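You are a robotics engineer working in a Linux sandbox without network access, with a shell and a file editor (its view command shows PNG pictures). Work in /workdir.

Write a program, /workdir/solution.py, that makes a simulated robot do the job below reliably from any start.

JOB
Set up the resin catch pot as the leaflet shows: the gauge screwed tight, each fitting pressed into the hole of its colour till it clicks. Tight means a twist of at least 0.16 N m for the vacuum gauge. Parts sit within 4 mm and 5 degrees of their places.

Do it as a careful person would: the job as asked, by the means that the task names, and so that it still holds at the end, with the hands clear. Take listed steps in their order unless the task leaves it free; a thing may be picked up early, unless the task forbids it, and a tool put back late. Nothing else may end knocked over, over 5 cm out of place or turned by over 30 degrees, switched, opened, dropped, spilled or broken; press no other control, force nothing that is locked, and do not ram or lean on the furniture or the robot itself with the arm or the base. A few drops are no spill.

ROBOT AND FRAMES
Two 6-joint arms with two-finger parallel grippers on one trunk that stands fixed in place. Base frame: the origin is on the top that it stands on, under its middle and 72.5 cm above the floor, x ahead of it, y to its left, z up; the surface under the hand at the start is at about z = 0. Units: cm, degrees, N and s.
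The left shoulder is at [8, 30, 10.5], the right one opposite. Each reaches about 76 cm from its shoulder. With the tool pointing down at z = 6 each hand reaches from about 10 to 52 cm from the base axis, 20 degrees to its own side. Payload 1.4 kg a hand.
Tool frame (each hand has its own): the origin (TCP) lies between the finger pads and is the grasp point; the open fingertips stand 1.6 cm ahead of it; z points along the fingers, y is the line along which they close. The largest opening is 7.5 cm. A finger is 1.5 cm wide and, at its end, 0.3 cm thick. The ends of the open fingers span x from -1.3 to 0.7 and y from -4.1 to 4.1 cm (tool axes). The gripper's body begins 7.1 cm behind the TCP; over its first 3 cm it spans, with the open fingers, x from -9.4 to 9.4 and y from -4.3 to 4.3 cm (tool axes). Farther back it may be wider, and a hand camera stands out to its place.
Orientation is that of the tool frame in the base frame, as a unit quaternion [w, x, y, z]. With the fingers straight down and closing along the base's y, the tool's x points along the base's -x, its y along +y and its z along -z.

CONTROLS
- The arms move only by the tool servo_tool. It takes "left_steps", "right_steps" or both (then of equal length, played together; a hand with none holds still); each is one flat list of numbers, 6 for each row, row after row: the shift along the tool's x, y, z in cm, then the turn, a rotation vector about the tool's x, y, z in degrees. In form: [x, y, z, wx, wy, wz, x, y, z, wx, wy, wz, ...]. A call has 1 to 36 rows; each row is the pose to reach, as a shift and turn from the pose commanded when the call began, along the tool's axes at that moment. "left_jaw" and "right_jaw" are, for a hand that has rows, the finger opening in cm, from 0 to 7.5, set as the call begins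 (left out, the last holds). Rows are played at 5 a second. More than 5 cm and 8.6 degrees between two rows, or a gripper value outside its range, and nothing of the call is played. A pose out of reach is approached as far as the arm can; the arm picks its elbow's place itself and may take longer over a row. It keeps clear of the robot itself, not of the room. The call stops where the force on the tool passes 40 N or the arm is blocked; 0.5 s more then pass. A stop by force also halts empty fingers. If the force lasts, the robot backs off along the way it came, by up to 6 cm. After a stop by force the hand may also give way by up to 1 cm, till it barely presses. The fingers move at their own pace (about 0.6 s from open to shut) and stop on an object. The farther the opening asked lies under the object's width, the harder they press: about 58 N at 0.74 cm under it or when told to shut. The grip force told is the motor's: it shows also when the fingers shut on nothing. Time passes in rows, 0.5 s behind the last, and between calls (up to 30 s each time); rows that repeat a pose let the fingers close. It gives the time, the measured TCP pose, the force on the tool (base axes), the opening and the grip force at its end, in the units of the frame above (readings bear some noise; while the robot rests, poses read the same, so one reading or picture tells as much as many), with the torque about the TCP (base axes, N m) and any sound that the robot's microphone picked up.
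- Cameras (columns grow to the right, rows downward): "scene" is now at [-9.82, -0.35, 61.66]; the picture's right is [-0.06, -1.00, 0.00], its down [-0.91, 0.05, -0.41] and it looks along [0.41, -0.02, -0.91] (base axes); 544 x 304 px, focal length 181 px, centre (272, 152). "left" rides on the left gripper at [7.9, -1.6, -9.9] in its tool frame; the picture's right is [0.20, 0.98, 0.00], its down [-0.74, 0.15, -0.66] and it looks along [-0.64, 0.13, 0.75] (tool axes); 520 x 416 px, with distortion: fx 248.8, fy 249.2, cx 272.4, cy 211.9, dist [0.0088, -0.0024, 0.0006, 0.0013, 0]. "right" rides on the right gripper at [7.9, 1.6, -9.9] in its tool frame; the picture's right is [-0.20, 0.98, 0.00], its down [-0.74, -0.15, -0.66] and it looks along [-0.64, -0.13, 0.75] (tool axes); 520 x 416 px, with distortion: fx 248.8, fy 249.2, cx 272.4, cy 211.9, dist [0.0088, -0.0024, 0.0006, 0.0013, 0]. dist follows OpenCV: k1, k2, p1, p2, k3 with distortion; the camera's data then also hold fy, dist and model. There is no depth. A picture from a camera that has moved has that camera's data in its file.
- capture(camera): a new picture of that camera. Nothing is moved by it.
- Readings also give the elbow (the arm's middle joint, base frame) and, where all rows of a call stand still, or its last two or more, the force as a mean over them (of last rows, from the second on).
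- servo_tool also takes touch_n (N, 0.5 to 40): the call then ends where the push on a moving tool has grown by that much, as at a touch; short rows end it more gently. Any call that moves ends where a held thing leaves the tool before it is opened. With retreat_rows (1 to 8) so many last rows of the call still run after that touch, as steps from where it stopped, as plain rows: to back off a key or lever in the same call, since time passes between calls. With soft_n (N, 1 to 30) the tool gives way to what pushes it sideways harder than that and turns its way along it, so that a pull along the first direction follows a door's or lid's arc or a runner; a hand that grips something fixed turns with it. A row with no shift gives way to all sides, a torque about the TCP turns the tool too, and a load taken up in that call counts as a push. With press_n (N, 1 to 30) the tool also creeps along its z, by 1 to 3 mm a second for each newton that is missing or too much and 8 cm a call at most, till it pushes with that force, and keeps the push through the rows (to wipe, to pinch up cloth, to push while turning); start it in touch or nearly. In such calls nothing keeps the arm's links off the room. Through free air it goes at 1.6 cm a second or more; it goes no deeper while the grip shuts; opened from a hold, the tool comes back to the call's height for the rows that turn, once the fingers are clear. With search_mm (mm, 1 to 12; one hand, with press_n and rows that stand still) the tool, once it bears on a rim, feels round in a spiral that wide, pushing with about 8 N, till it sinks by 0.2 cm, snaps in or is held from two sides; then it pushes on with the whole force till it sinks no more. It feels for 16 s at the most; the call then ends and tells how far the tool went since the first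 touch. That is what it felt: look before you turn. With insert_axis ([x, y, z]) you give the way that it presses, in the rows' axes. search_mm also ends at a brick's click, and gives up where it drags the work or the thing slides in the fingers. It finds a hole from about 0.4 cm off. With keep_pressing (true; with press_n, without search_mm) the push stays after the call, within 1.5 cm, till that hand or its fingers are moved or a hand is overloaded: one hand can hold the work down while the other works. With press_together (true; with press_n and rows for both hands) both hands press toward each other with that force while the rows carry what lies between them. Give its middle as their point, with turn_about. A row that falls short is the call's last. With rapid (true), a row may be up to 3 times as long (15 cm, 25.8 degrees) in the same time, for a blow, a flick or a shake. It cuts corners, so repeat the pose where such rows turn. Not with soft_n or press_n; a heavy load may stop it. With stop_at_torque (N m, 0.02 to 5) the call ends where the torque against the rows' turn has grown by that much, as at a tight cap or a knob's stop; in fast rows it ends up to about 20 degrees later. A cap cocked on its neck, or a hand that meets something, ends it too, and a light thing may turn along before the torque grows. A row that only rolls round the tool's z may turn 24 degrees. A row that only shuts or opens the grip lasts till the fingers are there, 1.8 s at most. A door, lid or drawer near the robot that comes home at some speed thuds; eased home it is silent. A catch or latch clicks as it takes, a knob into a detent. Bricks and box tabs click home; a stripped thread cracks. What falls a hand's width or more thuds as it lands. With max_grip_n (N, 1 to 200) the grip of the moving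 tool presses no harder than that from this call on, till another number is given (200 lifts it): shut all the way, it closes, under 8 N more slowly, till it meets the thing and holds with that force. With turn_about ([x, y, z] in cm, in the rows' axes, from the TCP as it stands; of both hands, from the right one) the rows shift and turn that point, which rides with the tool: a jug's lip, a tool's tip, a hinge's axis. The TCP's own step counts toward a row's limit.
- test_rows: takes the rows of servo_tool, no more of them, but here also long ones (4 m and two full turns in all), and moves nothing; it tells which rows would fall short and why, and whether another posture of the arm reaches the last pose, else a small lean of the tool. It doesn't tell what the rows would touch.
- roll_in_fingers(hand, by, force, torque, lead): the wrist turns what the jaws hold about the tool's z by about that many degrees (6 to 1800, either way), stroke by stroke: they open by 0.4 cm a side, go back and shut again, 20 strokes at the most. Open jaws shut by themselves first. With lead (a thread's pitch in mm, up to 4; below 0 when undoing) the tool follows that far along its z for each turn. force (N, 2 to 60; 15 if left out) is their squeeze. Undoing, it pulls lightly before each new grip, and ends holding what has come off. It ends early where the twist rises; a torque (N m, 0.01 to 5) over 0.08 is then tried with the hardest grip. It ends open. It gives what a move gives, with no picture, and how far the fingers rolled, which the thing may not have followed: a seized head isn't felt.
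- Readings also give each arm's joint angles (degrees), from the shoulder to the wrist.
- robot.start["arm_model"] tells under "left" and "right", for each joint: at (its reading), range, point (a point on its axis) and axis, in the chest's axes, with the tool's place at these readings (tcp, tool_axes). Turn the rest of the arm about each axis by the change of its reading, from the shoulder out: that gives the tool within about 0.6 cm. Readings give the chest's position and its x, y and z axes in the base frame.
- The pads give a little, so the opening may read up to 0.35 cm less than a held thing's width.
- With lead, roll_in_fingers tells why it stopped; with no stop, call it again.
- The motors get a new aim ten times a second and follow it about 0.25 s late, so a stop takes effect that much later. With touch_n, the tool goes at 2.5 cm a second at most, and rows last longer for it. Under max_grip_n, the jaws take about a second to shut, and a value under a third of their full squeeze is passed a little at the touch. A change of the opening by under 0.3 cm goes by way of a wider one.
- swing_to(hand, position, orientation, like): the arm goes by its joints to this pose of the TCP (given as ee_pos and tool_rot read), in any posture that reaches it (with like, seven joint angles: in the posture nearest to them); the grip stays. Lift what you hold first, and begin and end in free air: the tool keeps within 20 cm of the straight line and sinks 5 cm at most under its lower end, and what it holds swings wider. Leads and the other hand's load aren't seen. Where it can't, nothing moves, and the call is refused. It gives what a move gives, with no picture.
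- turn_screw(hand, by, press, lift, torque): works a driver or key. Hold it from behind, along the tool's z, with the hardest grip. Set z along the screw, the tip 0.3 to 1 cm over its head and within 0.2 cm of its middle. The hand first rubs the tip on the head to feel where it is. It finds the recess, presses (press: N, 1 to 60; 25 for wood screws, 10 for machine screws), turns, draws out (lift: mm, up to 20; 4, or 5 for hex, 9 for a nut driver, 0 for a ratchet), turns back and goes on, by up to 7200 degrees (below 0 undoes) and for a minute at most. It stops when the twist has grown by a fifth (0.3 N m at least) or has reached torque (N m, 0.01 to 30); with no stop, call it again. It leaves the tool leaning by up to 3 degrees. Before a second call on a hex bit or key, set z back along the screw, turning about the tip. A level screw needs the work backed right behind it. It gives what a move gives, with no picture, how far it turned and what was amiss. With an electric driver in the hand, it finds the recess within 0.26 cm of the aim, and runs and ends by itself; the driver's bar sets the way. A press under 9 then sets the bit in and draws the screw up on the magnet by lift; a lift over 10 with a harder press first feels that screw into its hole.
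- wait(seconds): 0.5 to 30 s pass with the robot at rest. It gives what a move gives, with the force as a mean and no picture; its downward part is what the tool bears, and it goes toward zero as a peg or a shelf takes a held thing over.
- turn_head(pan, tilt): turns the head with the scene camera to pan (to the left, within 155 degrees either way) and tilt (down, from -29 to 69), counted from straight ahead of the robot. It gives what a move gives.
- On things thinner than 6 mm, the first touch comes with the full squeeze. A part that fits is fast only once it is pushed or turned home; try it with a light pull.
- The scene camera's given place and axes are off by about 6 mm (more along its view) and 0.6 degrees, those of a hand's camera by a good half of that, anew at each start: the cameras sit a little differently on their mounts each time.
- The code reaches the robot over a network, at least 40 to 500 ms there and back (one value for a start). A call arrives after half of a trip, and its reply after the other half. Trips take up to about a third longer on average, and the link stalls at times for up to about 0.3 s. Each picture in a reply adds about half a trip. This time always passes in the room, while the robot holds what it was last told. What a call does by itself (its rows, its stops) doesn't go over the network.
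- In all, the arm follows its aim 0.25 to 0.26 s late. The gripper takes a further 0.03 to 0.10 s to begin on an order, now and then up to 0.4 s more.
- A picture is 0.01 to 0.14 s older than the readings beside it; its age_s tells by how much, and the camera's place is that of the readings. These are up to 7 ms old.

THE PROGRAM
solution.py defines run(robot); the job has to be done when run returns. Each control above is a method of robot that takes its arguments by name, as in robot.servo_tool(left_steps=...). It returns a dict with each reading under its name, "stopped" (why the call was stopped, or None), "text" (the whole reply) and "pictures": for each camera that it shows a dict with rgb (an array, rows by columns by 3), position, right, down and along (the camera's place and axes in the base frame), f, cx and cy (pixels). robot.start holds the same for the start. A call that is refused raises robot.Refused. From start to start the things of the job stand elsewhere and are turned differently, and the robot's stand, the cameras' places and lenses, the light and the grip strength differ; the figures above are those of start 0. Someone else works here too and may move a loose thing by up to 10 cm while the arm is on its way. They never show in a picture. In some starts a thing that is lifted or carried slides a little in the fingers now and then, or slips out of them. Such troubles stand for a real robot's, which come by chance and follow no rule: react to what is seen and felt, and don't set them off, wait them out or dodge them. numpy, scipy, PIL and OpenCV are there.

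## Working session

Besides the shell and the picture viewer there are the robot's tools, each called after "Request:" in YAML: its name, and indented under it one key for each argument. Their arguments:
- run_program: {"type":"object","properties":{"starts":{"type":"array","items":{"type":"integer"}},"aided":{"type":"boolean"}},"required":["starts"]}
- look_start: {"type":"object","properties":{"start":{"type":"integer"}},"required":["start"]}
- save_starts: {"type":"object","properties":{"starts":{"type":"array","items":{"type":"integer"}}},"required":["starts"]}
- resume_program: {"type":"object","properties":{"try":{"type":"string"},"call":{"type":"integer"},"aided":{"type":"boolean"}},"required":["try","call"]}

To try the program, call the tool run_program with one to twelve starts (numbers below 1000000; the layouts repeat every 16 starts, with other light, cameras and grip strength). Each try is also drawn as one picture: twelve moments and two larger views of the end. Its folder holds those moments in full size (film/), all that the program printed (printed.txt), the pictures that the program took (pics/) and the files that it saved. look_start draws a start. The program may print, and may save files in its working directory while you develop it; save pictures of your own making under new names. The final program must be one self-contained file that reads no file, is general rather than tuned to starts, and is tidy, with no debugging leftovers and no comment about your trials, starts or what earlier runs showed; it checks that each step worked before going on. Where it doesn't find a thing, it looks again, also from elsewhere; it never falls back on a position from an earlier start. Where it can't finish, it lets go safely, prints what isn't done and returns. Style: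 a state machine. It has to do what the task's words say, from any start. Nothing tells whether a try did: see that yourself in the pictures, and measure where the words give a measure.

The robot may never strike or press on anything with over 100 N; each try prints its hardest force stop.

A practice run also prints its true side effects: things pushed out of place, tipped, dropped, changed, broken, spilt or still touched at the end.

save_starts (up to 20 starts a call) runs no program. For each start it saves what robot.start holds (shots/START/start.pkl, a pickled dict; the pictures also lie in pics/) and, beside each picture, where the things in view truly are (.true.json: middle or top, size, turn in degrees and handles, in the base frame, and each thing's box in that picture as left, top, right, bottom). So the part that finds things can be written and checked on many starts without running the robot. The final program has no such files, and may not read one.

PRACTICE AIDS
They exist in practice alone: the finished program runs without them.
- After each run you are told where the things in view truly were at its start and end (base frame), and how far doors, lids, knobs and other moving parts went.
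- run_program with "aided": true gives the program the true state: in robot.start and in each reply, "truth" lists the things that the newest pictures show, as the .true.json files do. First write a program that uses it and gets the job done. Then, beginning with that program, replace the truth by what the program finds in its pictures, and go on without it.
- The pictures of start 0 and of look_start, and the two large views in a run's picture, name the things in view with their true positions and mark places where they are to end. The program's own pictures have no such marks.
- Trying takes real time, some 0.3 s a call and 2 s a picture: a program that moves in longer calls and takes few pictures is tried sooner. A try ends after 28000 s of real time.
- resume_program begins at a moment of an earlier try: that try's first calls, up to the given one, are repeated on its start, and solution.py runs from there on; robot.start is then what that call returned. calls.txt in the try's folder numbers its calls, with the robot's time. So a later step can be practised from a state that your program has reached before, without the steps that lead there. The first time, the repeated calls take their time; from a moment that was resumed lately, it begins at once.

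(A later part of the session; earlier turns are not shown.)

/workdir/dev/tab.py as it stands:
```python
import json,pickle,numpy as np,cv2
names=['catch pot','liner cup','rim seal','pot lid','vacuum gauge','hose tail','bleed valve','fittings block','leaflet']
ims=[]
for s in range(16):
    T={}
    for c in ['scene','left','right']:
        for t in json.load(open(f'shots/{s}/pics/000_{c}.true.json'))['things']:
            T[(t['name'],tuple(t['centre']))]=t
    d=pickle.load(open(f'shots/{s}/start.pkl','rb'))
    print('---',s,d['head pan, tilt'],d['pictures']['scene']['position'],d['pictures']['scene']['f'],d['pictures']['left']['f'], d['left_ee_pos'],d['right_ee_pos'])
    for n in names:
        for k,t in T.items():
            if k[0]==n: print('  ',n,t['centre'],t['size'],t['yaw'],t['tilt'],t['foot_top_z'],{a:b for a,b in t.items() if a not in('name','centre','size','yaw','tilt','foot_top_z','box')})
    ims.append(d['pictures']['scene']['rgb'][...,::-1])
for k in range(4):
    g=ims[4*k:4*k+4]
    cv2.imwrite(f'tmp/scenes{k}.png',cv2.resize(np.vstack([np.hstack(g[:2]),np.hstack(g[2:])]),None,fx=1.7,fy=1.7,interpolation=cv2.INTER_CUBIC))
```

View /workdir/tmp/scenes0.png

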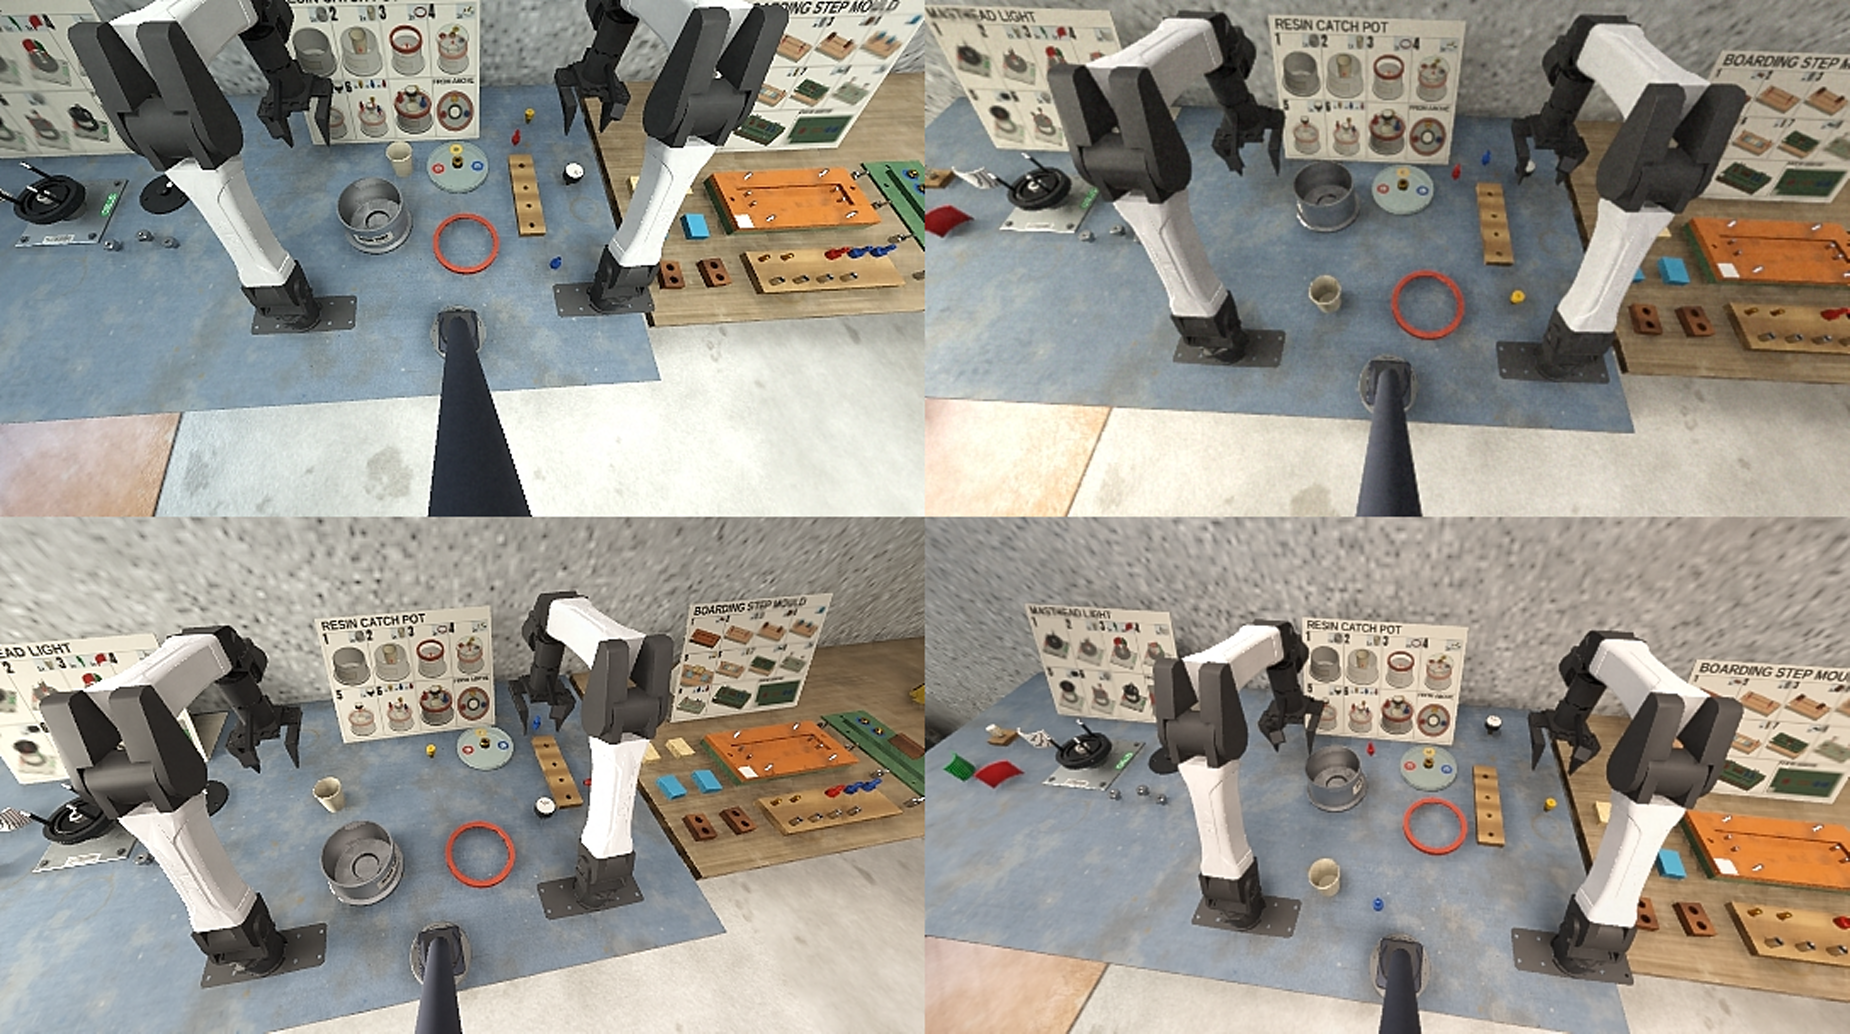

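View /workdir/tmp/scenes1.png

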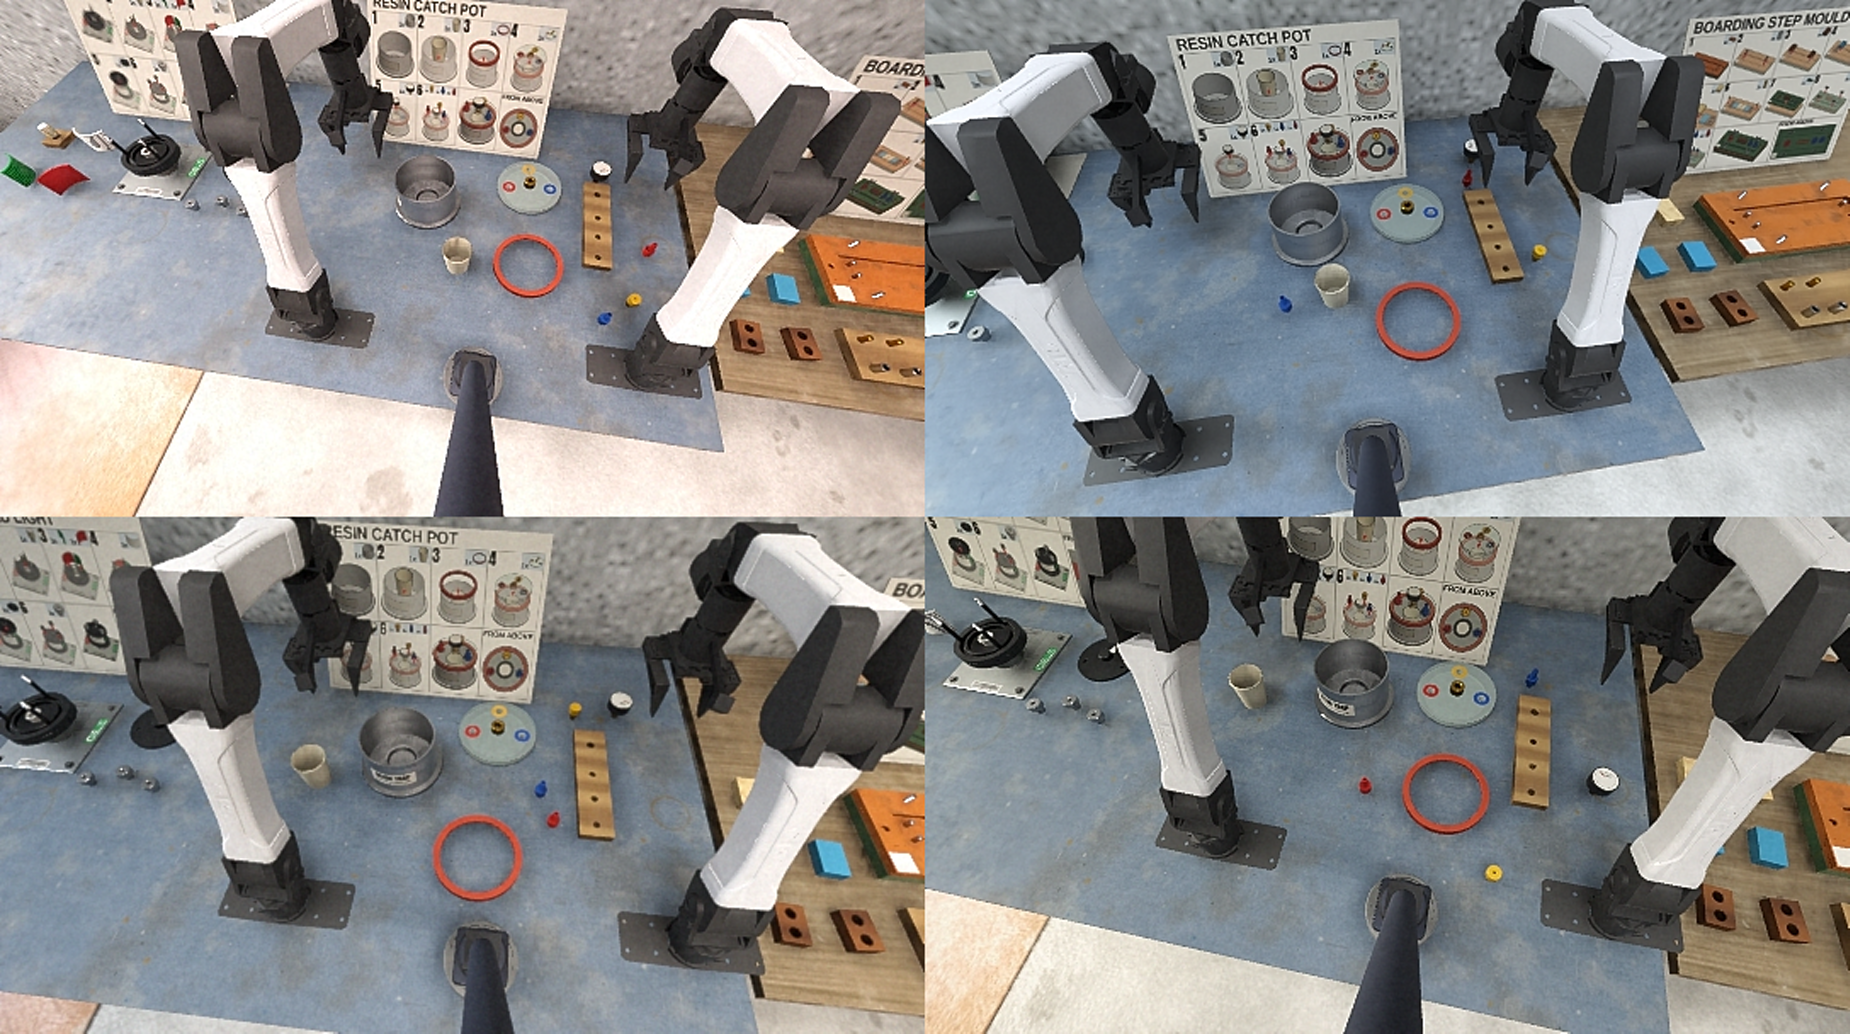

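View /workdir/tmp/scenes2.png

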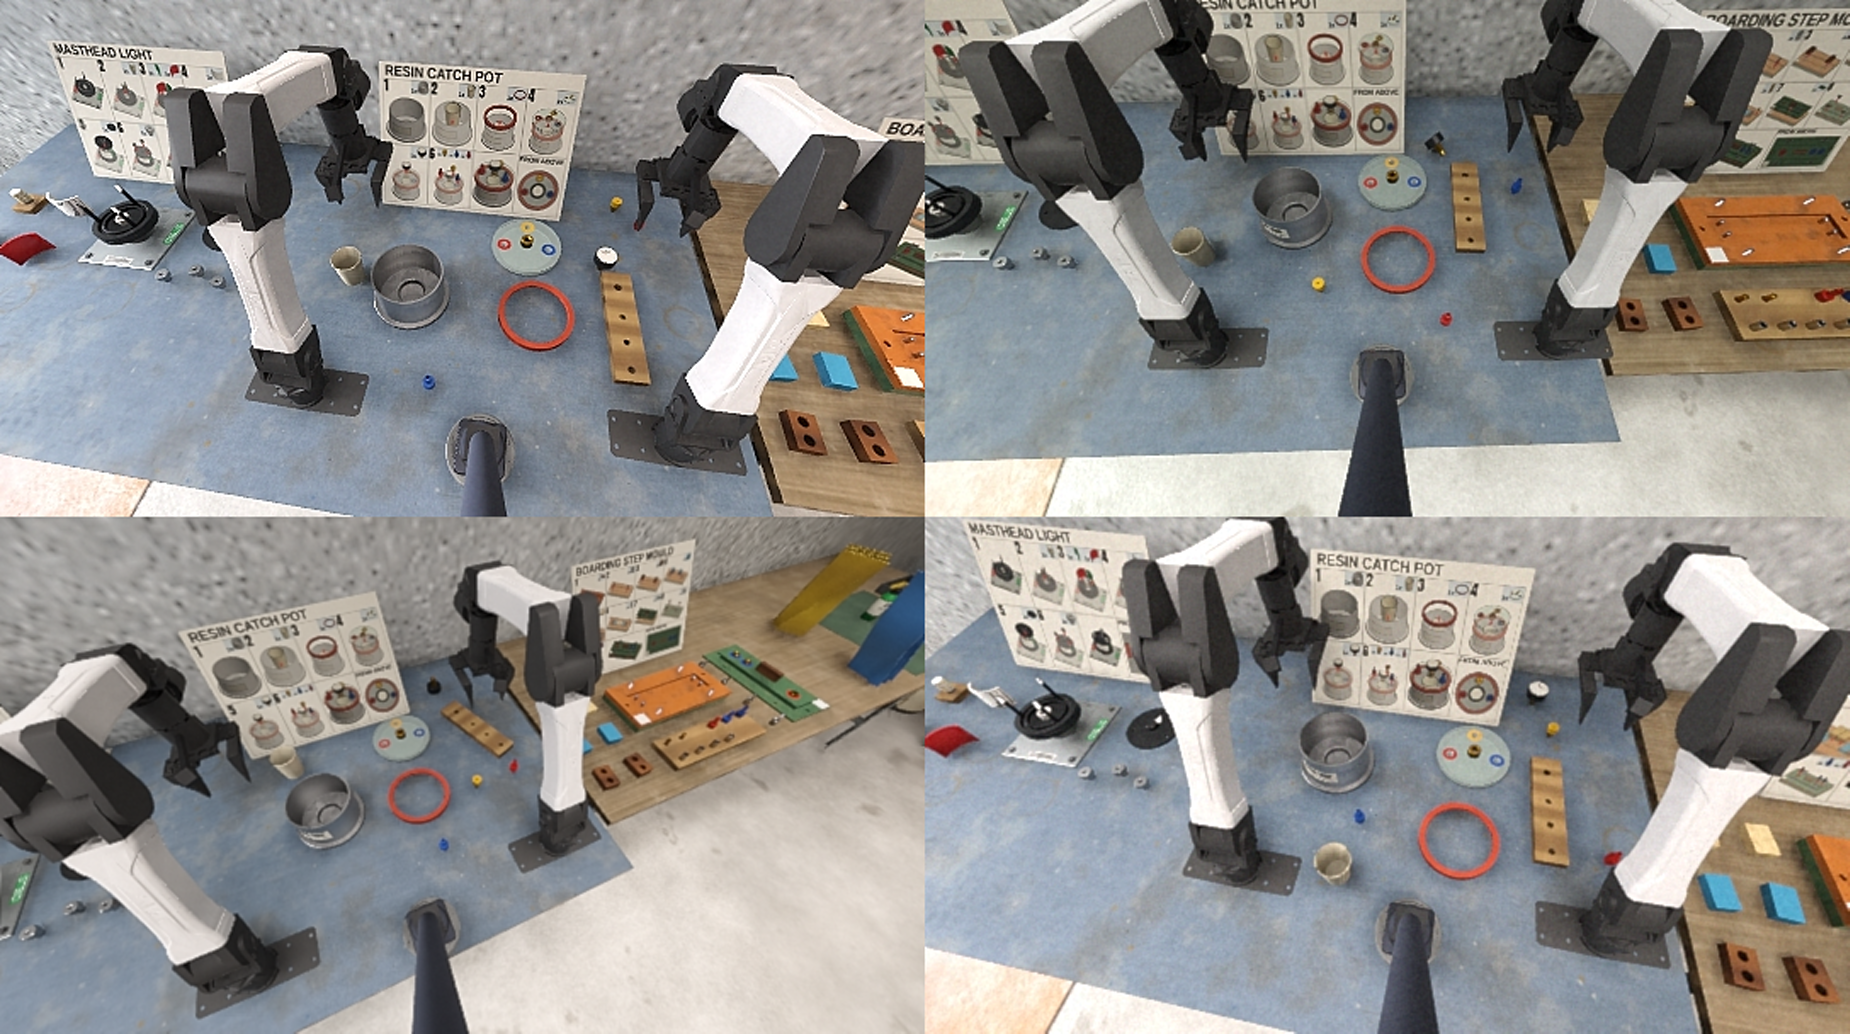

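View /workdir/tmp/scenes3.png

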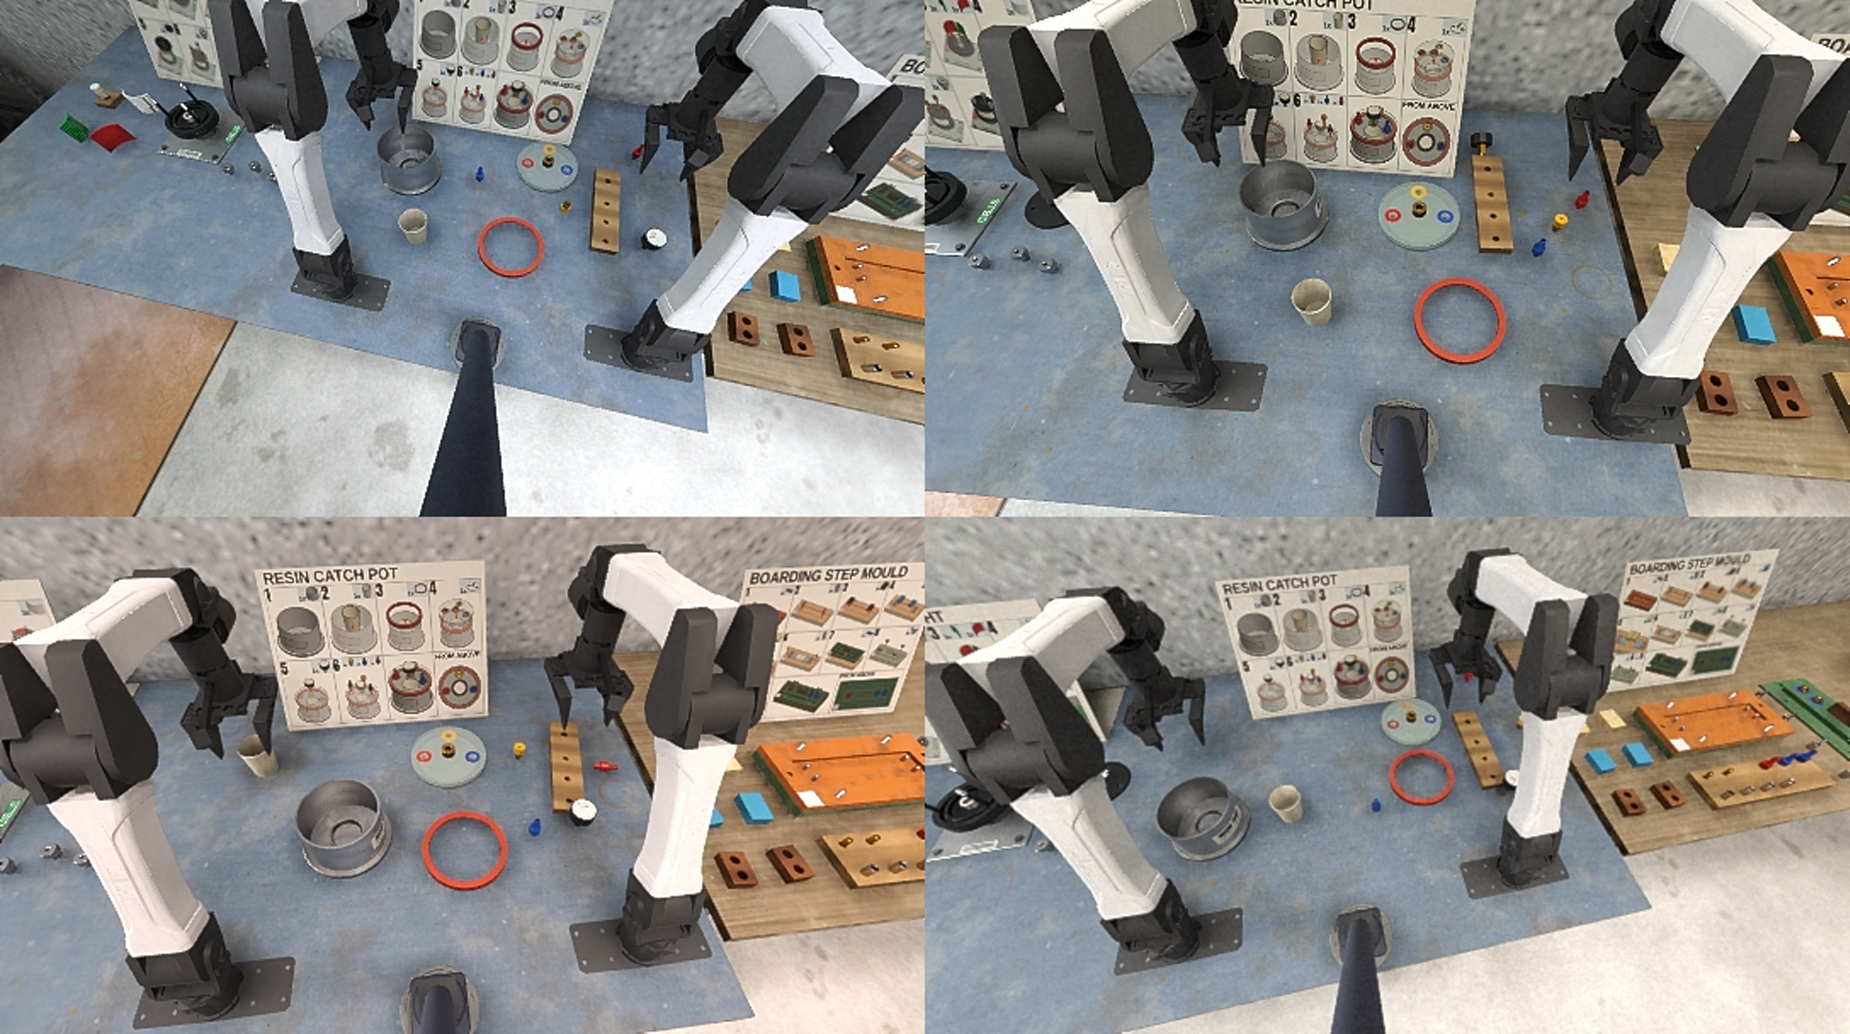

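```bash
cd /workdir; cat > dev/base0.py <<'E'
import numpy as np, pickle, cv2
from scipy.spatial.transform import Rotation as Rot
np.set_printoptions(precision=2,suppress=True,linewidth=200)
DOWN=np.diag([-1.,1,-1])
def rx(d): return Rot.from_euler('x',d,degrees=True).as_matrix()
def ry(d): return Rot.from_euler('y',d,degrees=True).as_matrix()
def rz(d): return Rot.from_euler('z',d,degrees=True).as_matrix()
def q2R(q): return Rot.from_quat([q[1],q[2],q[3],q[0]]).as_matrix()
def R2q(R):
    q=Rot.from_matrix(R).as_quat(); return [float(q[3]),float(q[0]),float(q[1]),float(q[2])]
def rv(R): return Rot.from_matrix(R).as_rotvec(degrees=True)
def ori(yaw=0,pitch=0,roll=0): return rz(yaw)@ry(-pitch)@DOWN@rz(roll)
LOG=[]
class A:
    def __init__(s,robot,side):
        s.r=robot; s.side=side; s.last=robot.start
        s.p,s.R=s.read(robot.start)
    def read(s,d): return np.array(d[s.side+'_ee_pos']),q2R(d[s.side+'_tool_rot'])
    def swing(s,p,R,**k):
        d=s.r.swing_to(hand=s.side,position=[float(x) for x in p],orientation=R2q(R),**k)
        s.p,s.R=np.array(p,float),R; return s.note(d,'swing')
    def note(s,d,what):
        s.last=d; p,R=s.read(d)
        print(what,s.side,'t',d['time_s'],'cmd',s.p,'err',p-s.p,rv(R@s.R.T),'F',d[s.side+'_wrist_force'],'w',d[s.side+'_width'],d[s.side+'_finger_force'],d['stopped'],list(d['pictures']))
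        LOG.append((what,s.side,s.p.copy(),s.R.copy(),d)); return d
    def move(s,p,R=None,step=3.,jaw=None,hold=0,**k):
        p=np.array(p,float); R=s.R if R is None else R
        dp=s.R.T@(p-s.p); w=rv(s.R.T@R)
        n=int(max(1,np.ceil(np.linalg.norm(dp)/step),np.ceil(np.linalg.norm(w)/7)))
        rows=[np.r_[dp,w]*(i+1)/n for i in range(n)]; rows+=[rows[-1]]*hold
        a={s.side+'_steps':[float(x) for x in np.ravel(rows)]}
        if jaw is not None: a[s.side+'_jaw']=jaw
        d=s.r.servo_tool(**a,**k); s.p,s.R=p,R
        return s.note(d,'move')
    def cap(s,cam=None):
        d=s.r.capture(camera=cam or s.side); LOG.append(('cap',s.side,s.p.copy(),s.R.copy(),d)); return d
def save(): pickle.dump(LOG,open('log.pkl','wb'))
E
cat dev/base0.py > solution.py; cat >> solution.py <<'E'
def run(robot):
    L=A(robot,'left'); R=A(robot,'right')
    print([x for x in dir(robot) if not x.startswith('_')])
    d=L.move([38,29,22],ori(0,30)); print(d['text']); print(d.keys())
    d=L.swing([44,24,24],ori(0,40)); print(d['text'])
    d=L.cap(); print(d['text']); print(d.keys()); print(d.get('truth'))
    L.move([46,24,30],ori(0,55)); L.cap()
    L.move([46,13,30],ori(0,55)); L.cap()
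    L.move([46,3,30],ori(0,55)); L.cap()
    L.move([47,3,19],ori(0,48)); L.cap()
    L.move([47,13,19],ori(0,48)); L.cap()
    L.move([47,24,19],ori(0,48)); L.cap()
    d=robot.test_rows(left_steps=[0,0,30,0,0,0,0,0,50,0,0,0]); print(d['text'],d.keys())
    d=robot.turn_head(pan=0,tilt=55); print(d['text'],d['pictures'].keys())
    save()
E
```

```text
(no output)
```

Request:
run_program:
  starts: [0]
  aided: true

```text
start 0: the program ran to its end; ended at 17 s after 17 calls; force stops 0; side effects: none; picture: runs/003_start0/film.png
truly, at the start (base frame, cm): catch pot middle [25.8, 16.4, 4.3], turned -88.0 degrees; liner cup middle [40.8, 11.1, 3.3], turned -144.0 degrees; rim seal middle [19.7, -2.7, 0.7], turned 24.0 degrees; pot lid middle [40.5, -2.1, 1.7], turned -88.0 degrees; vacuum gauge middle [34.7, -28.4, 2.4], turned -71.0 degrees; hose tail middle [47.7, -17.2, 2.3], turned -96.0 degrees; hose tail middle [13.3, -20.9, 2.3], turned -79.0 degrees; bleed valve middle [55.1, -21.6, 1.8], turned 9.0 degrees; fittings block middle [31.8, -17.5, 0.9], turned -90.0 degrees; balsa core block middle [31.8, -44.5, 1.0], turned -93.0 degrees; leaflet middle [59.5, 13.0, 13.3], turned -90.0 degrees; foam core block middle [20.8, -54.0, 1.0], turned -95.0 degrees; plywood hard point middle [9.8, -44.5, 1.0], turned -94.0 degrees; cover nut middle [22.8, 60.0, 1.2], turned -90.0 degrees; light cover middle [36.8, 66.0, 1.0], turned -90.0 degrees; plywood hard point middle [9.8, -54.0, 1.0], turned -86.0 degrees
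truly, at the end (base frame, cm): catch pot middle [25.8, 16.4, 4.3], turned -88.0 degrees; liner cup middle [40.8, 11.1, 3.3], turned -144.0 degrees; rim seal middle [19.7, -2.7, 0.7], turned 24.0 degrees; pot lid middle [40.5, -2.1, 1.7], turned -88.0 degrees; vacuum gauge middle [34.7, -28.4, 2.4], turned -71.0 degrees; hose tail middle [47.7, -17.2, 2.3], turned -96.0 degrees; hose tail middle [13.3, -20.9, 2.3], turned -79.0 degrees; bleed valve middle [55.1, -21.6, 1.8], turned 9.0 degrees; fittings block middle [31.8, -17.5, 0.9], turned -90.0 degrees; leaflet middle [59.5, 13.0, 13.3], turned -90.0 degrees; balsa core block middle [31.8, -44.5, 1.0], turned -93.0 degrees; foam core block middle [20.8, -54.0, 1.0], turned -95.0 degrees; plywood hard point middle [9.8, -44.5, 1.0], turned -94.0 degrees; plywood hard point middle [9.8, -54.0, 1.0], turned -86.0 degrees
': 0, 'foot_top_z': [0.0, 3.5]}, {'name': 'fittings block', 'centre': [31.8, -17.5, 0.9], 'size': [5.6, 22.0, 1.8], 'yaw': -90.0, 'tilt': 0, 'foot_top_z': [0.0, 1.8]}, {'name': 'balsa core block', 'centre': [31.8, -44.5, 1.0], 'size': [3.9, 5.6, 2.0], 'yaw': -93.0, 'tilt': 0, 'foot_top_z': [0.0, 2.0]}, {'name': 'leaflet', 'centre': [59.5, 13.0, 13.3], 'size': [42.0, 19.3, 26.5], 'yaw': -90.0, 'tilt': 0, 'foot_top_z': [0.0, 26.5]}, {'name': 'foam core block', 'centre': [20.8, -54.0, 1.0], 'size': [3.9, 5.6, 2.0], 'yaw': -95.0, 'tilt': 0, 'foot_top_z': [0.0, 2.0]}, {'name': 'plywood hard point', 'centre': [9.8, -44.5, 1.0], 'size': [4.0, 5.6, 2.0], 'yaw': -94.0, 'tilt': 0, 'foot_top_z': [0.0, 2.0]}, {'name': 'plywood hard point', 'centre': [9.8, -54.0, 1.0], 'size': [4.0, 5.6, 2.0], 'yaw': -86.0, 'tilt': 0, 'foot_top_z': [0.0, 2.0]}]
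move left t 4.8 cmd [46. 24. 30.] err [-0.31 -0.01 -1.85] [-0.41  3.82  0.04] F [0.7, -0.6, -0.5] w 7.51 0.2 None []
move left t 6.8 cmd [46. 13. 30.] err [-0.01 -0.24  0.27] [-0.79 -0.69 -1.96] F [-2.8, 2.5, -4.3] w 7.51 0.0 None []
move left t 8.9 cmd [46.  3. 30.] err [ 0.12 -0.33  0.47] [-1.36 -0.79 -1.61] F [-3.7, 3.6, -5.1] w 7.51 0.0 None []
move left t 10.9 cmd [47.  3. 19.] err [-0.47  0.35 -1.16] [ 3.48  1.95 -0.21] F [2.2, -3.9, 2.2] w 7.51 0.1 None []
move left t 12.9 cmd [47. 13. 19.] err [ 0.03  0.26 -0.79] [1.26 1.69 1.69] F [2.9, -3.2, 1.4] w 7.51 0.0 None []
move left t 14.9 cmd [47. 24. 19.] err [ 0.05  0.47 -0.74] [0.66 1.95 2.18] F [4.6, -1.5, 2.7] w 7.51 0.1 None []
left hand would fall short: row 2 (row 2: the arm is stretched; short by 13.5 cm and 0.0 degrees; no clear posture reaches the last pose from here) dict_keys(['stopped', 'text', 'left hand would fall short', 'truth', 'pictures'])
time_s: 17.0
left_ee_pos: [47.09, 24.27, 18.26]
left_tool_rot: [0.392, -0.006, 0.92, 0.007]
left_wrist_force: [3.4, -2.2, 2.9]
left_wrist_torque: [0.0, 0.09, 0.07]
left_width: 7.51
left_finger_force: 0.1
left_joint angles: [10.6, 0.5, 0.0, 100.5, 33.5, 98.6, 7.7]
left_elbow: [8.2, 29.6, 36.91]
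right_ee_pos: [39.95, -29.32, 12.29]
right_tool_rot: [-0.003, 0.004, 1.0, 0.009]
right_wrist_force: [-1.1, -0.3, 0.3]
right_wrist_torque: [0.03, 0.03, 0.01]
right_width: 7.51
right_finger_force: 0.1
right_joint angles: [0.5, 25.5, 0.0, 73.8, 81.0, 89.0, 1.0]
right_elbow: [19.41, -29.89, 34.3]
chest position: [0.01, 0.0, 10.51]
chest axes: [[1.0, 0.0, 0.0], [0.0, 1.0, 0.0], [0.0, 0.0, 1.0]]
head pan, tilt: [0.1, 55.0] dict_keys([])
```

```bash
cd /workdir; ls runs/003_start0 runs/003_start0/pics; cut -c1-400 runs/003_start0/printed.txt | head -70; cat runs/003_start0/calls.txt | cut -c1-200
cat > dev/mont.py <<'E'
import sys,cv2,numpy as np
# mont.py out cols scale rot files...
def mont(ims,cols,scale=1,labels=None):
    H=max(i.shape[0] for i in ims); W=max(i.shape[1] for i in ims)
    o=[]
    for k,i in enumerate(ims):
        c=np.zeros((H,W,3),np.uint8); c[:i.shape[0],:i.shape[1]]=i
        if scale!=1: c=cv2.resize(c,None,fx=scale,fy=scale,interpolation=cv2.INTER_CUBIC if scale>1 else cv2.INTER_AREA)
        if labels: cv2.putText(c,str(labels[k]),(3,13),0,0.45,(0,0,0),3); cv2.putText(c,str(labels[k]),(3,13),0,0.45,(0,255,255),1)
        o.append(c)
    while len(o)%cols: o.append(o[0]*0)
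    return np.vstack([np.hstack(o[k:k+cols]) for k in range(0,len(o),cols)])
if __name__=='__main__':
    out,cols,scale,rot=sys.argv[1],int(sys.argv[2]),float(sys.argv[3]),int(sys.argv[4])
    fs=sys.argv[5:]; ims=[cv2.imread(f) for f in fs]
    if rot: ims=[i[::-1,::-1] for i in ims]
    cv2.imwrite(out,mont(ims,cols,scale,[f.split('/')[-1][:-4] for f in fs]))
E
python3 dev/mont.py tmp/a.png 3 1.2 1 $(ls runs/003_start0/pics/*left.png | tail -6)
```

```text
runs/003_start0:
calls.txt
film
film.png
log.pkl
pics
printed.txt
solution.py

runs/003_start0/pics:
000_left.json
000_left.png
000_right.json
000_right.png
000_scene.json
000_scene.png
003_left.json
003_left.png
005_left.json
005_left.png
008_left.json
008_left.png
010_left.json
010_left.png
013_left.json
013_left.png
015_left.json
015_left.png
017_left.json
017_left.png
['Refused', 'start']
move left t 1.7 cmd [38. 29. 22.] err [-0.36  0.11 -0.01] [-0.69  1.4  -0.54] F [3.8, 1.6, 4.2] w 7.51 0.0 None []
time_s: 1.7
left_ee_pos: [37.64, 29.11, 21.99]
left_tool_rot: [0.247, 0.003, 0.969, -0.007]
left_wrist_force: [3.8, 1.6, 4.2]
left_wrist_torque: [0.01, 0.05, -0.02]
left_width: 7.51
left_finger_force: 0.0
left_joint angles: [1.4, -3.9, 0.0, 88.3, 66.9, 89.7, 1.0]
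left_elbow: [6.21, 30.0, 36.79]
right_ee_pos: [39.95, -29.31, 12.29]
right_tool_rot: [-0.003, 0.004, 1.0, 0.009]
right_wrist_force: [-0.1, 0.0, -0.4]
right_wrist_torque: [-0.01, -0.02, 0.0]
right_width: 7.51
right_finger_force: 0.0
right_joint angles: [0.5, 25.5, 0.0, 73.8, 81.0, 89.0, 1.0]
right_elbow: [19.41, -29.89, 34.3]
left joints allow a turn about the tool's z of: [120.0, -120.0]
chest position: [0.01, 0.0, 10.51]
chest axes: [[1.0, 0.0, 0.0], [0.0, 1.0, 0.0], [0.0, 0.0, 1.0]]
head pan, tilt: [-3.2, 66.0]
dict_keys(['stopped', 'text', 'time_s', 'left_ee_pos', 'left_tool_rot', 'left_wrist_force', 'left_wrist_torque', 'left_width', 'left_finger_force', 'left_joint angles', 'left_elbow', 'right_ee_pos', 'right_tool_rot', 'right_wrist_force', 'right_wrist_torque', 'right_width', 'right_finger_force', 'right_joint angles', 'right_elbow', "left joints allow a turn about the tool's z of", 'chest position'
swing left t 2.8 cmd [44. 24. 24.] err [-1.27 -0.12 -0.73] [ 0.17  3.02 -2.14] F [-3.2, 0.4, -2.6] w 7.51 0.1 None []
time_s: 2.8
left_ee_pos: [42.73, 23.88, 23.27]
left_tool_rot: [0.317, 0.018, 0.948, -0.005]
left_wrist_force: [-3.2, 0.4, -2.6]
left_wrist_torque: [0.02, 0.15, -0.02]
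left_width: 7.51
left_finger_force: 0.1
left_joint angles: [11.0, 1.1, 0.0, 83.6, 58.6, 95.4, 7.1]
left_elbow: [8.49, 29.49, 36.92]
right_ee_pos: [39.95, -29.32, 12.29]
right_tool_rot: [-0.003, 0.004, 1.0, 0.009]
right_wrist_force: [0.6, 0.6, 0.2]
right_wrist_torque: [-0.01, 0.0, 0.0]
right_width: 7.51
right_finger_force: 0.1
right_joint angles: [0.5, 25.5, 0.0, 73.8, 81.0, 89.0, 1.0]
right_elbow: [19.41, -29.89, 34.3]
chest position: [0.01, 0.0, 10.51]
chest axes: [[1.0, 0.0, 0.0], [0.0, 1.0, 0.0], [0.0, 0.0, 1.0]]
head pan, tilt: [-3.2, 66.0]
taken
dict_keys(['stopped', 'text', 'taken', 'truth', 'pictures'])
[{'name': 'catch pot', 'centre': [25.8, 16.4, 4.3], 'size': [15.0, 15.0, 8.5], 'yaw': -88.0, 'tilt': 0, 'foot_top_z': [0.0, 8.5]}, {'name': 'liner cup', 'centre': [40.8, 11.1, 3.3], 'size': [5.6, 5.5, 6.6], 'yaw': -144.0, 'tilt': 0, 'foot_top_z': [0.0, 6.6]}, {'name': 'rim seal', 'centre': [19.7, -2.7, 0.7], 'size': [14.2, 14.2, 1.4], 'yaw': 24.0, 'tilt': 0, 'foot_top_z': [0.0, 1.4]}, {'name': 'po
move left t 4.8 cmd [46. 24. 30.] err [-0.31 -0.01 -1.85] [-0.41  3.82  0.04] F [0.7, -0.6, -0.5] w 7.51 0.2 None []
move left t 6.8 cmd [46. 13. 30.] err [-0.01 -0.24  0.27] [-0.79 -0.69 -1.96] F [-2.8, 2.5, -4.3] w 7.51 0.0 None []
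move left t 8.9 cmd [46.  3. 30.] err [ 0.12 -0.33  0.47] [-1.36 -0.79 -1.61] F [-3.7, 3.6, -5.1] w 7.51 0.0 None []
move left t 10.9 cmd [47.  3. 19.] err [-0.47  0.35 -1.16] [ 3.48  1.95 -0.21] F [2.2, -3.9, 2.2] w 7.51 0.1 None []
move left t 12.9 cmd [47. 13. 19.] err [ 0.03  0.26 -0.79] [1.26 1.69 1.69] F [2.9, -3.2, 1.4] w 7.51 0.0 None []
move left t 14.9 cmd [47. 24. 19.] err [ 0.05  0.47 -0.74] [0.66 1.95 2.18] F [4.6, -1.5, 2.7] w 7.51 0.1 None []
left hand would fall short: row 2 (row 2: the arm is stretched; short by 13.5 cm and 0.0 degrees; no clear posture reaches the last pose from here) dict_keys(['stopped', 'text', 'left hand would fall short', 'truth', 'pictures'])
time_s: 17.0
left_ee_pos: [47.09, 24.27, 18.26]
left_tool_rot: [0.392, -0.006, 0.92, 0.007]
left_wrist_force: [3.4, -2.2, 2.9]
left_wrist_torque: [0.0, 0.09, 0.07]
left_width: 7.51
left_finger_force: 0.1
left_joint angles: [10.6, 0.5, 0.0, 100.5, 33.5, 98.6, 7.7]
left_elbow: [8.2, 29.6, 36.91]
right_ee_pos: [39.95, -29.32, 12.29]
right_tool_rot: [-0.003, 0.004, 1.0, 0.009]
right_wrist_force: [-1.1, -0.3, 0.3]
right_wrist_torque: [0.03, 0.03, 0.01]
right_width: 7.51
right_finger_force: 0.1
1 1.7 s servo_tool
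2 2.8 s swing_to
3 3.1 s capture
4 4.8 s servo_tool
5 5.1 s capture
6 6.8 s servo_tool
7 7.1 s capture
8 8.9 s servo_tool
9 9.2 s capture
10 10.9 s servo_tool
11 11.2 s capture
12 12.9 s servo_tool
13 13.2 s capture
14 14.9 s servo_tool
15 15.2 s capture
16 15.6 s test_rows
17 17.0 s turn_head
```

View /workdir/tmp/a.png

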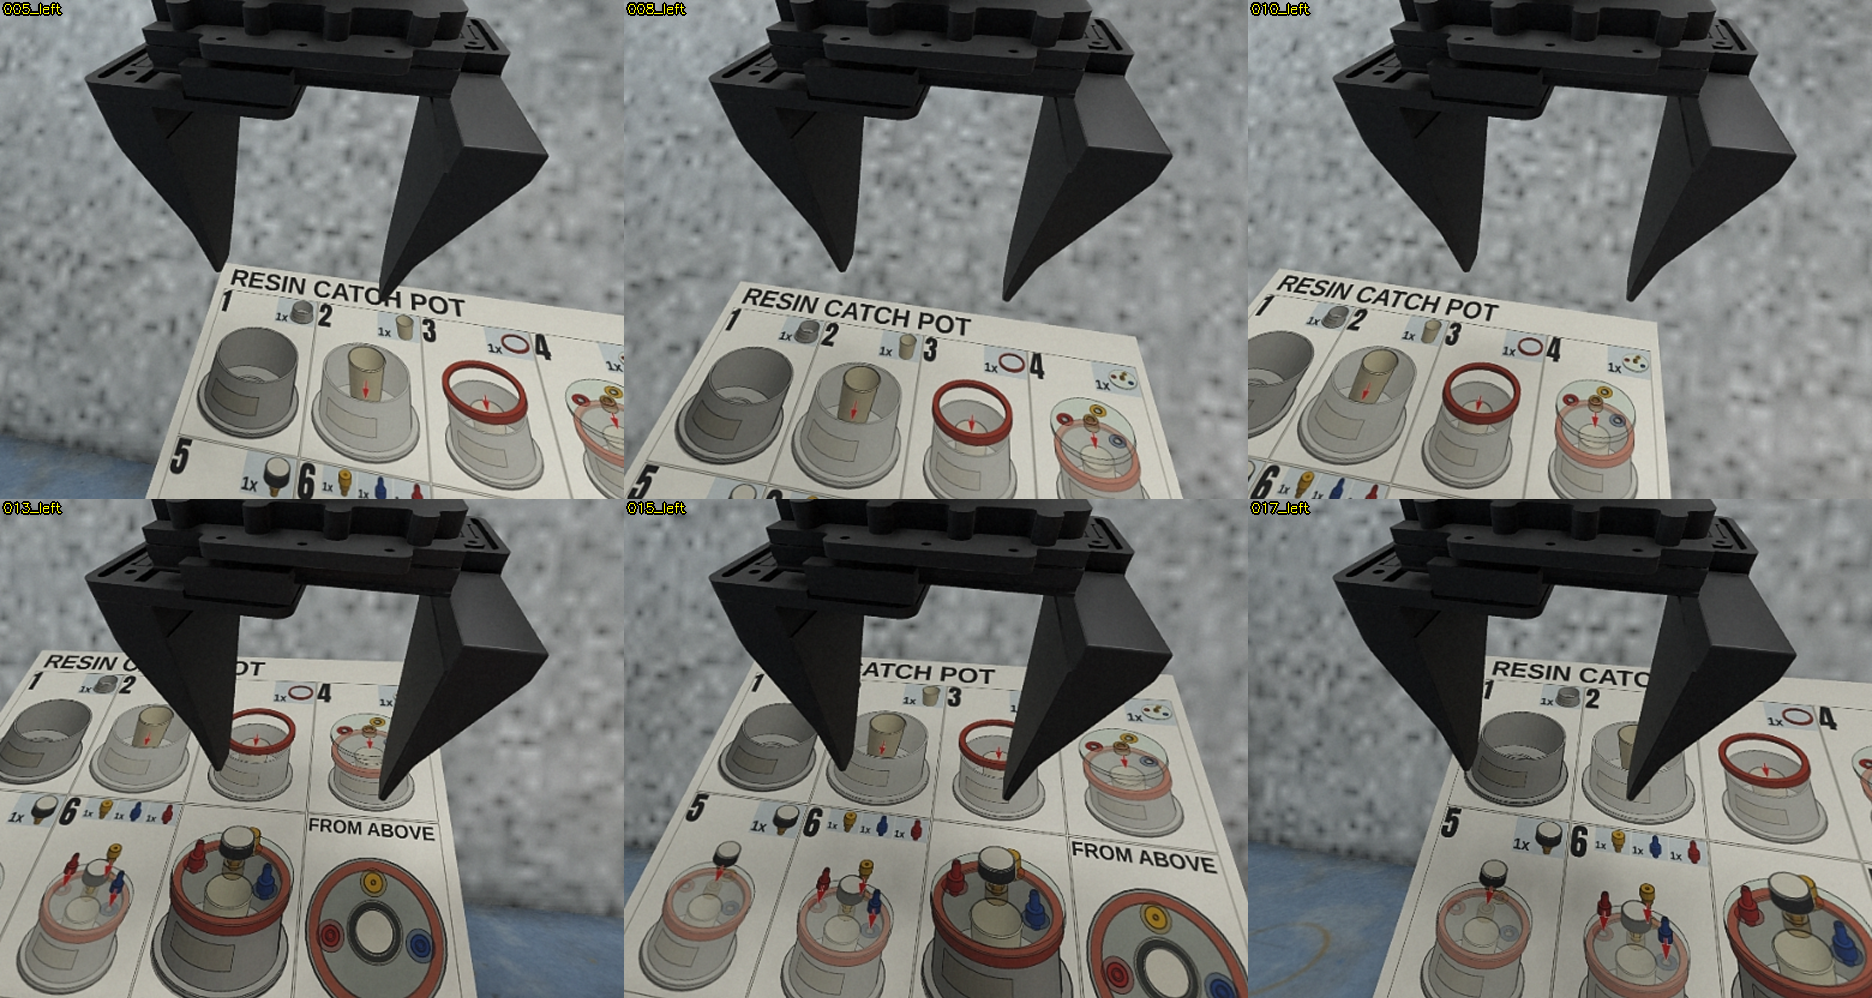

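View /workdir/runs/003_start0/film.png

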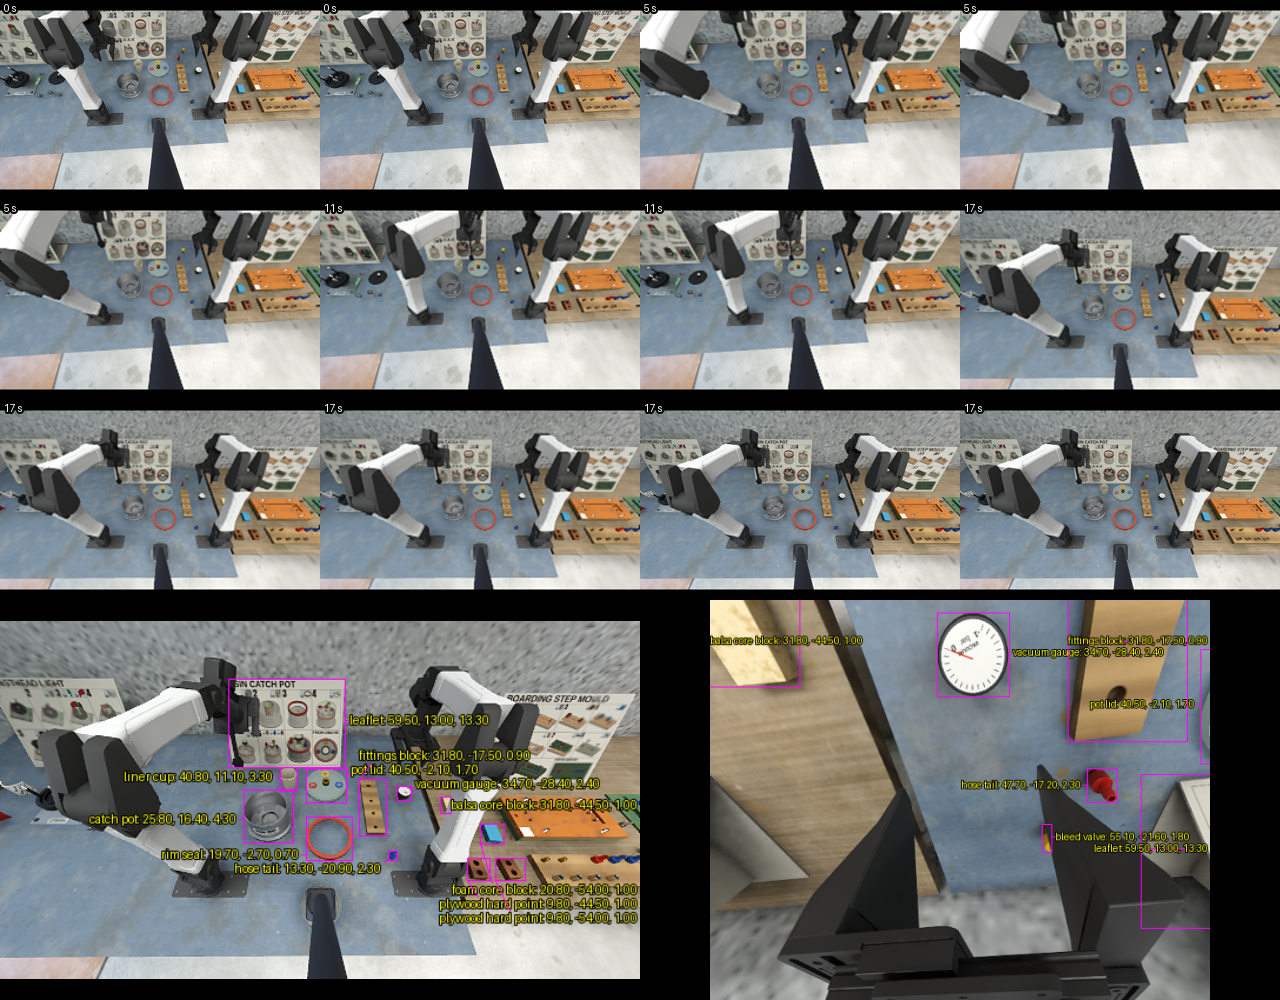

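```bash
cd /workdir
cat > dev/k0.py <<'E'
import pickle,numpy as np
from base0 import *
for s in (0,1,7):
  d=pickle.load(open(f'../shots/{s}/start.pkl','rb'))
  for side in ('left','right'):
    m=d['arm_model'][side]
    # bring to the zero posture q=[0,0,0,90,90,90,0]
    q=np.array([0,0,0,90,90,90,0.]); T=np.eye(4); pts=[];ax=[]
    for i in range(7):
        a=np.array(m['axis'][i]);p=np.array(m['point'][i])
        if i==2: continue
        pts.append(T[:3,:3]@p+T[:3,3]); ax.append(T[:3,:3]@a)
        R=Rot.from_rotvec(a*np.radians(q[i]-m['at'][i])).as_matrix(); M=np.eye(4);M[:3,:3]=R;M[:3,3]=p-R@p; T=T@M
    print(s,side,d['chest position']); 
    if s==0: print(np.c_[pts,ax])
    print(T[:3,:3]@m['tcp']+T[:3,3], rv(T[:3,:3]@np.array(m['tool_axes']).T@DOWN.T),rv(T[:3,:3]@np.array(m['tool_axes'])@DOWN.T))
E
cd dev; python3 k0.py
```

```text
0 left [0.01, 0.0, 10.51]
[[ 6.   30.   -4.09  0.    0.   -1.  ]
 [ 8.   30.   -0.   -0.    1.    0.  ]
 [ 8.   29.99 26.41 -0.    1.    0.  ]
 [32.5  30.   32.4  -0.    1.    0.  ]
 [36.45 30.   25.    1.    0.    0.  ]
 [32.5  30.   21.48 -0.    0.    1.  ]]
[28.11 30.    8.37] [ 0. -0.  0.] [0.   0.5  0.01]
0 right [0.01, 0.0, 10.51]
[[  6.   -30.    -4.09   0.     0.     1.  ]
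 [  8.   -30.    -0.    -0.     1.     0.  ]
 [  8.   -29.99  26.4   -0.     1.     0.  ]
 [ 32.5  -29.99  32.41  -0.     1.    -0.  ]
 [ 36.45 -30.    25.    -1.    -0.    -0.  ]
 [ 32.5  -30.    21.47   0.     0.    -1.  ]]
[ 28.1  -30.     8.38] [ 0. -0.  0.] [ 0.01 -0.8   0.01]
1 left [-0.0, 0.01, 10.49]
[28.1  30.    8.37] [ 0.01  0.   -0.  ] [ 0.01 -0.05 -0.  ]
1 right [-0.0, 0.01, 10.49]
[ 28.1  -30.     8.37] [0.   0.   0.01] [ 0.   -1.11  0.02]
7 left [-0.02, 0.02, 10.5]
[28.09 30.    8.38] [-0. -0. -0.] [0.   0.57 0.  ]
7 right [-0.02, 0.02, 10.5]
[ 28.1  -30.     8.37] [ 0.   -0.01  0.  ] [ 0.   -0.79  0.01]
```

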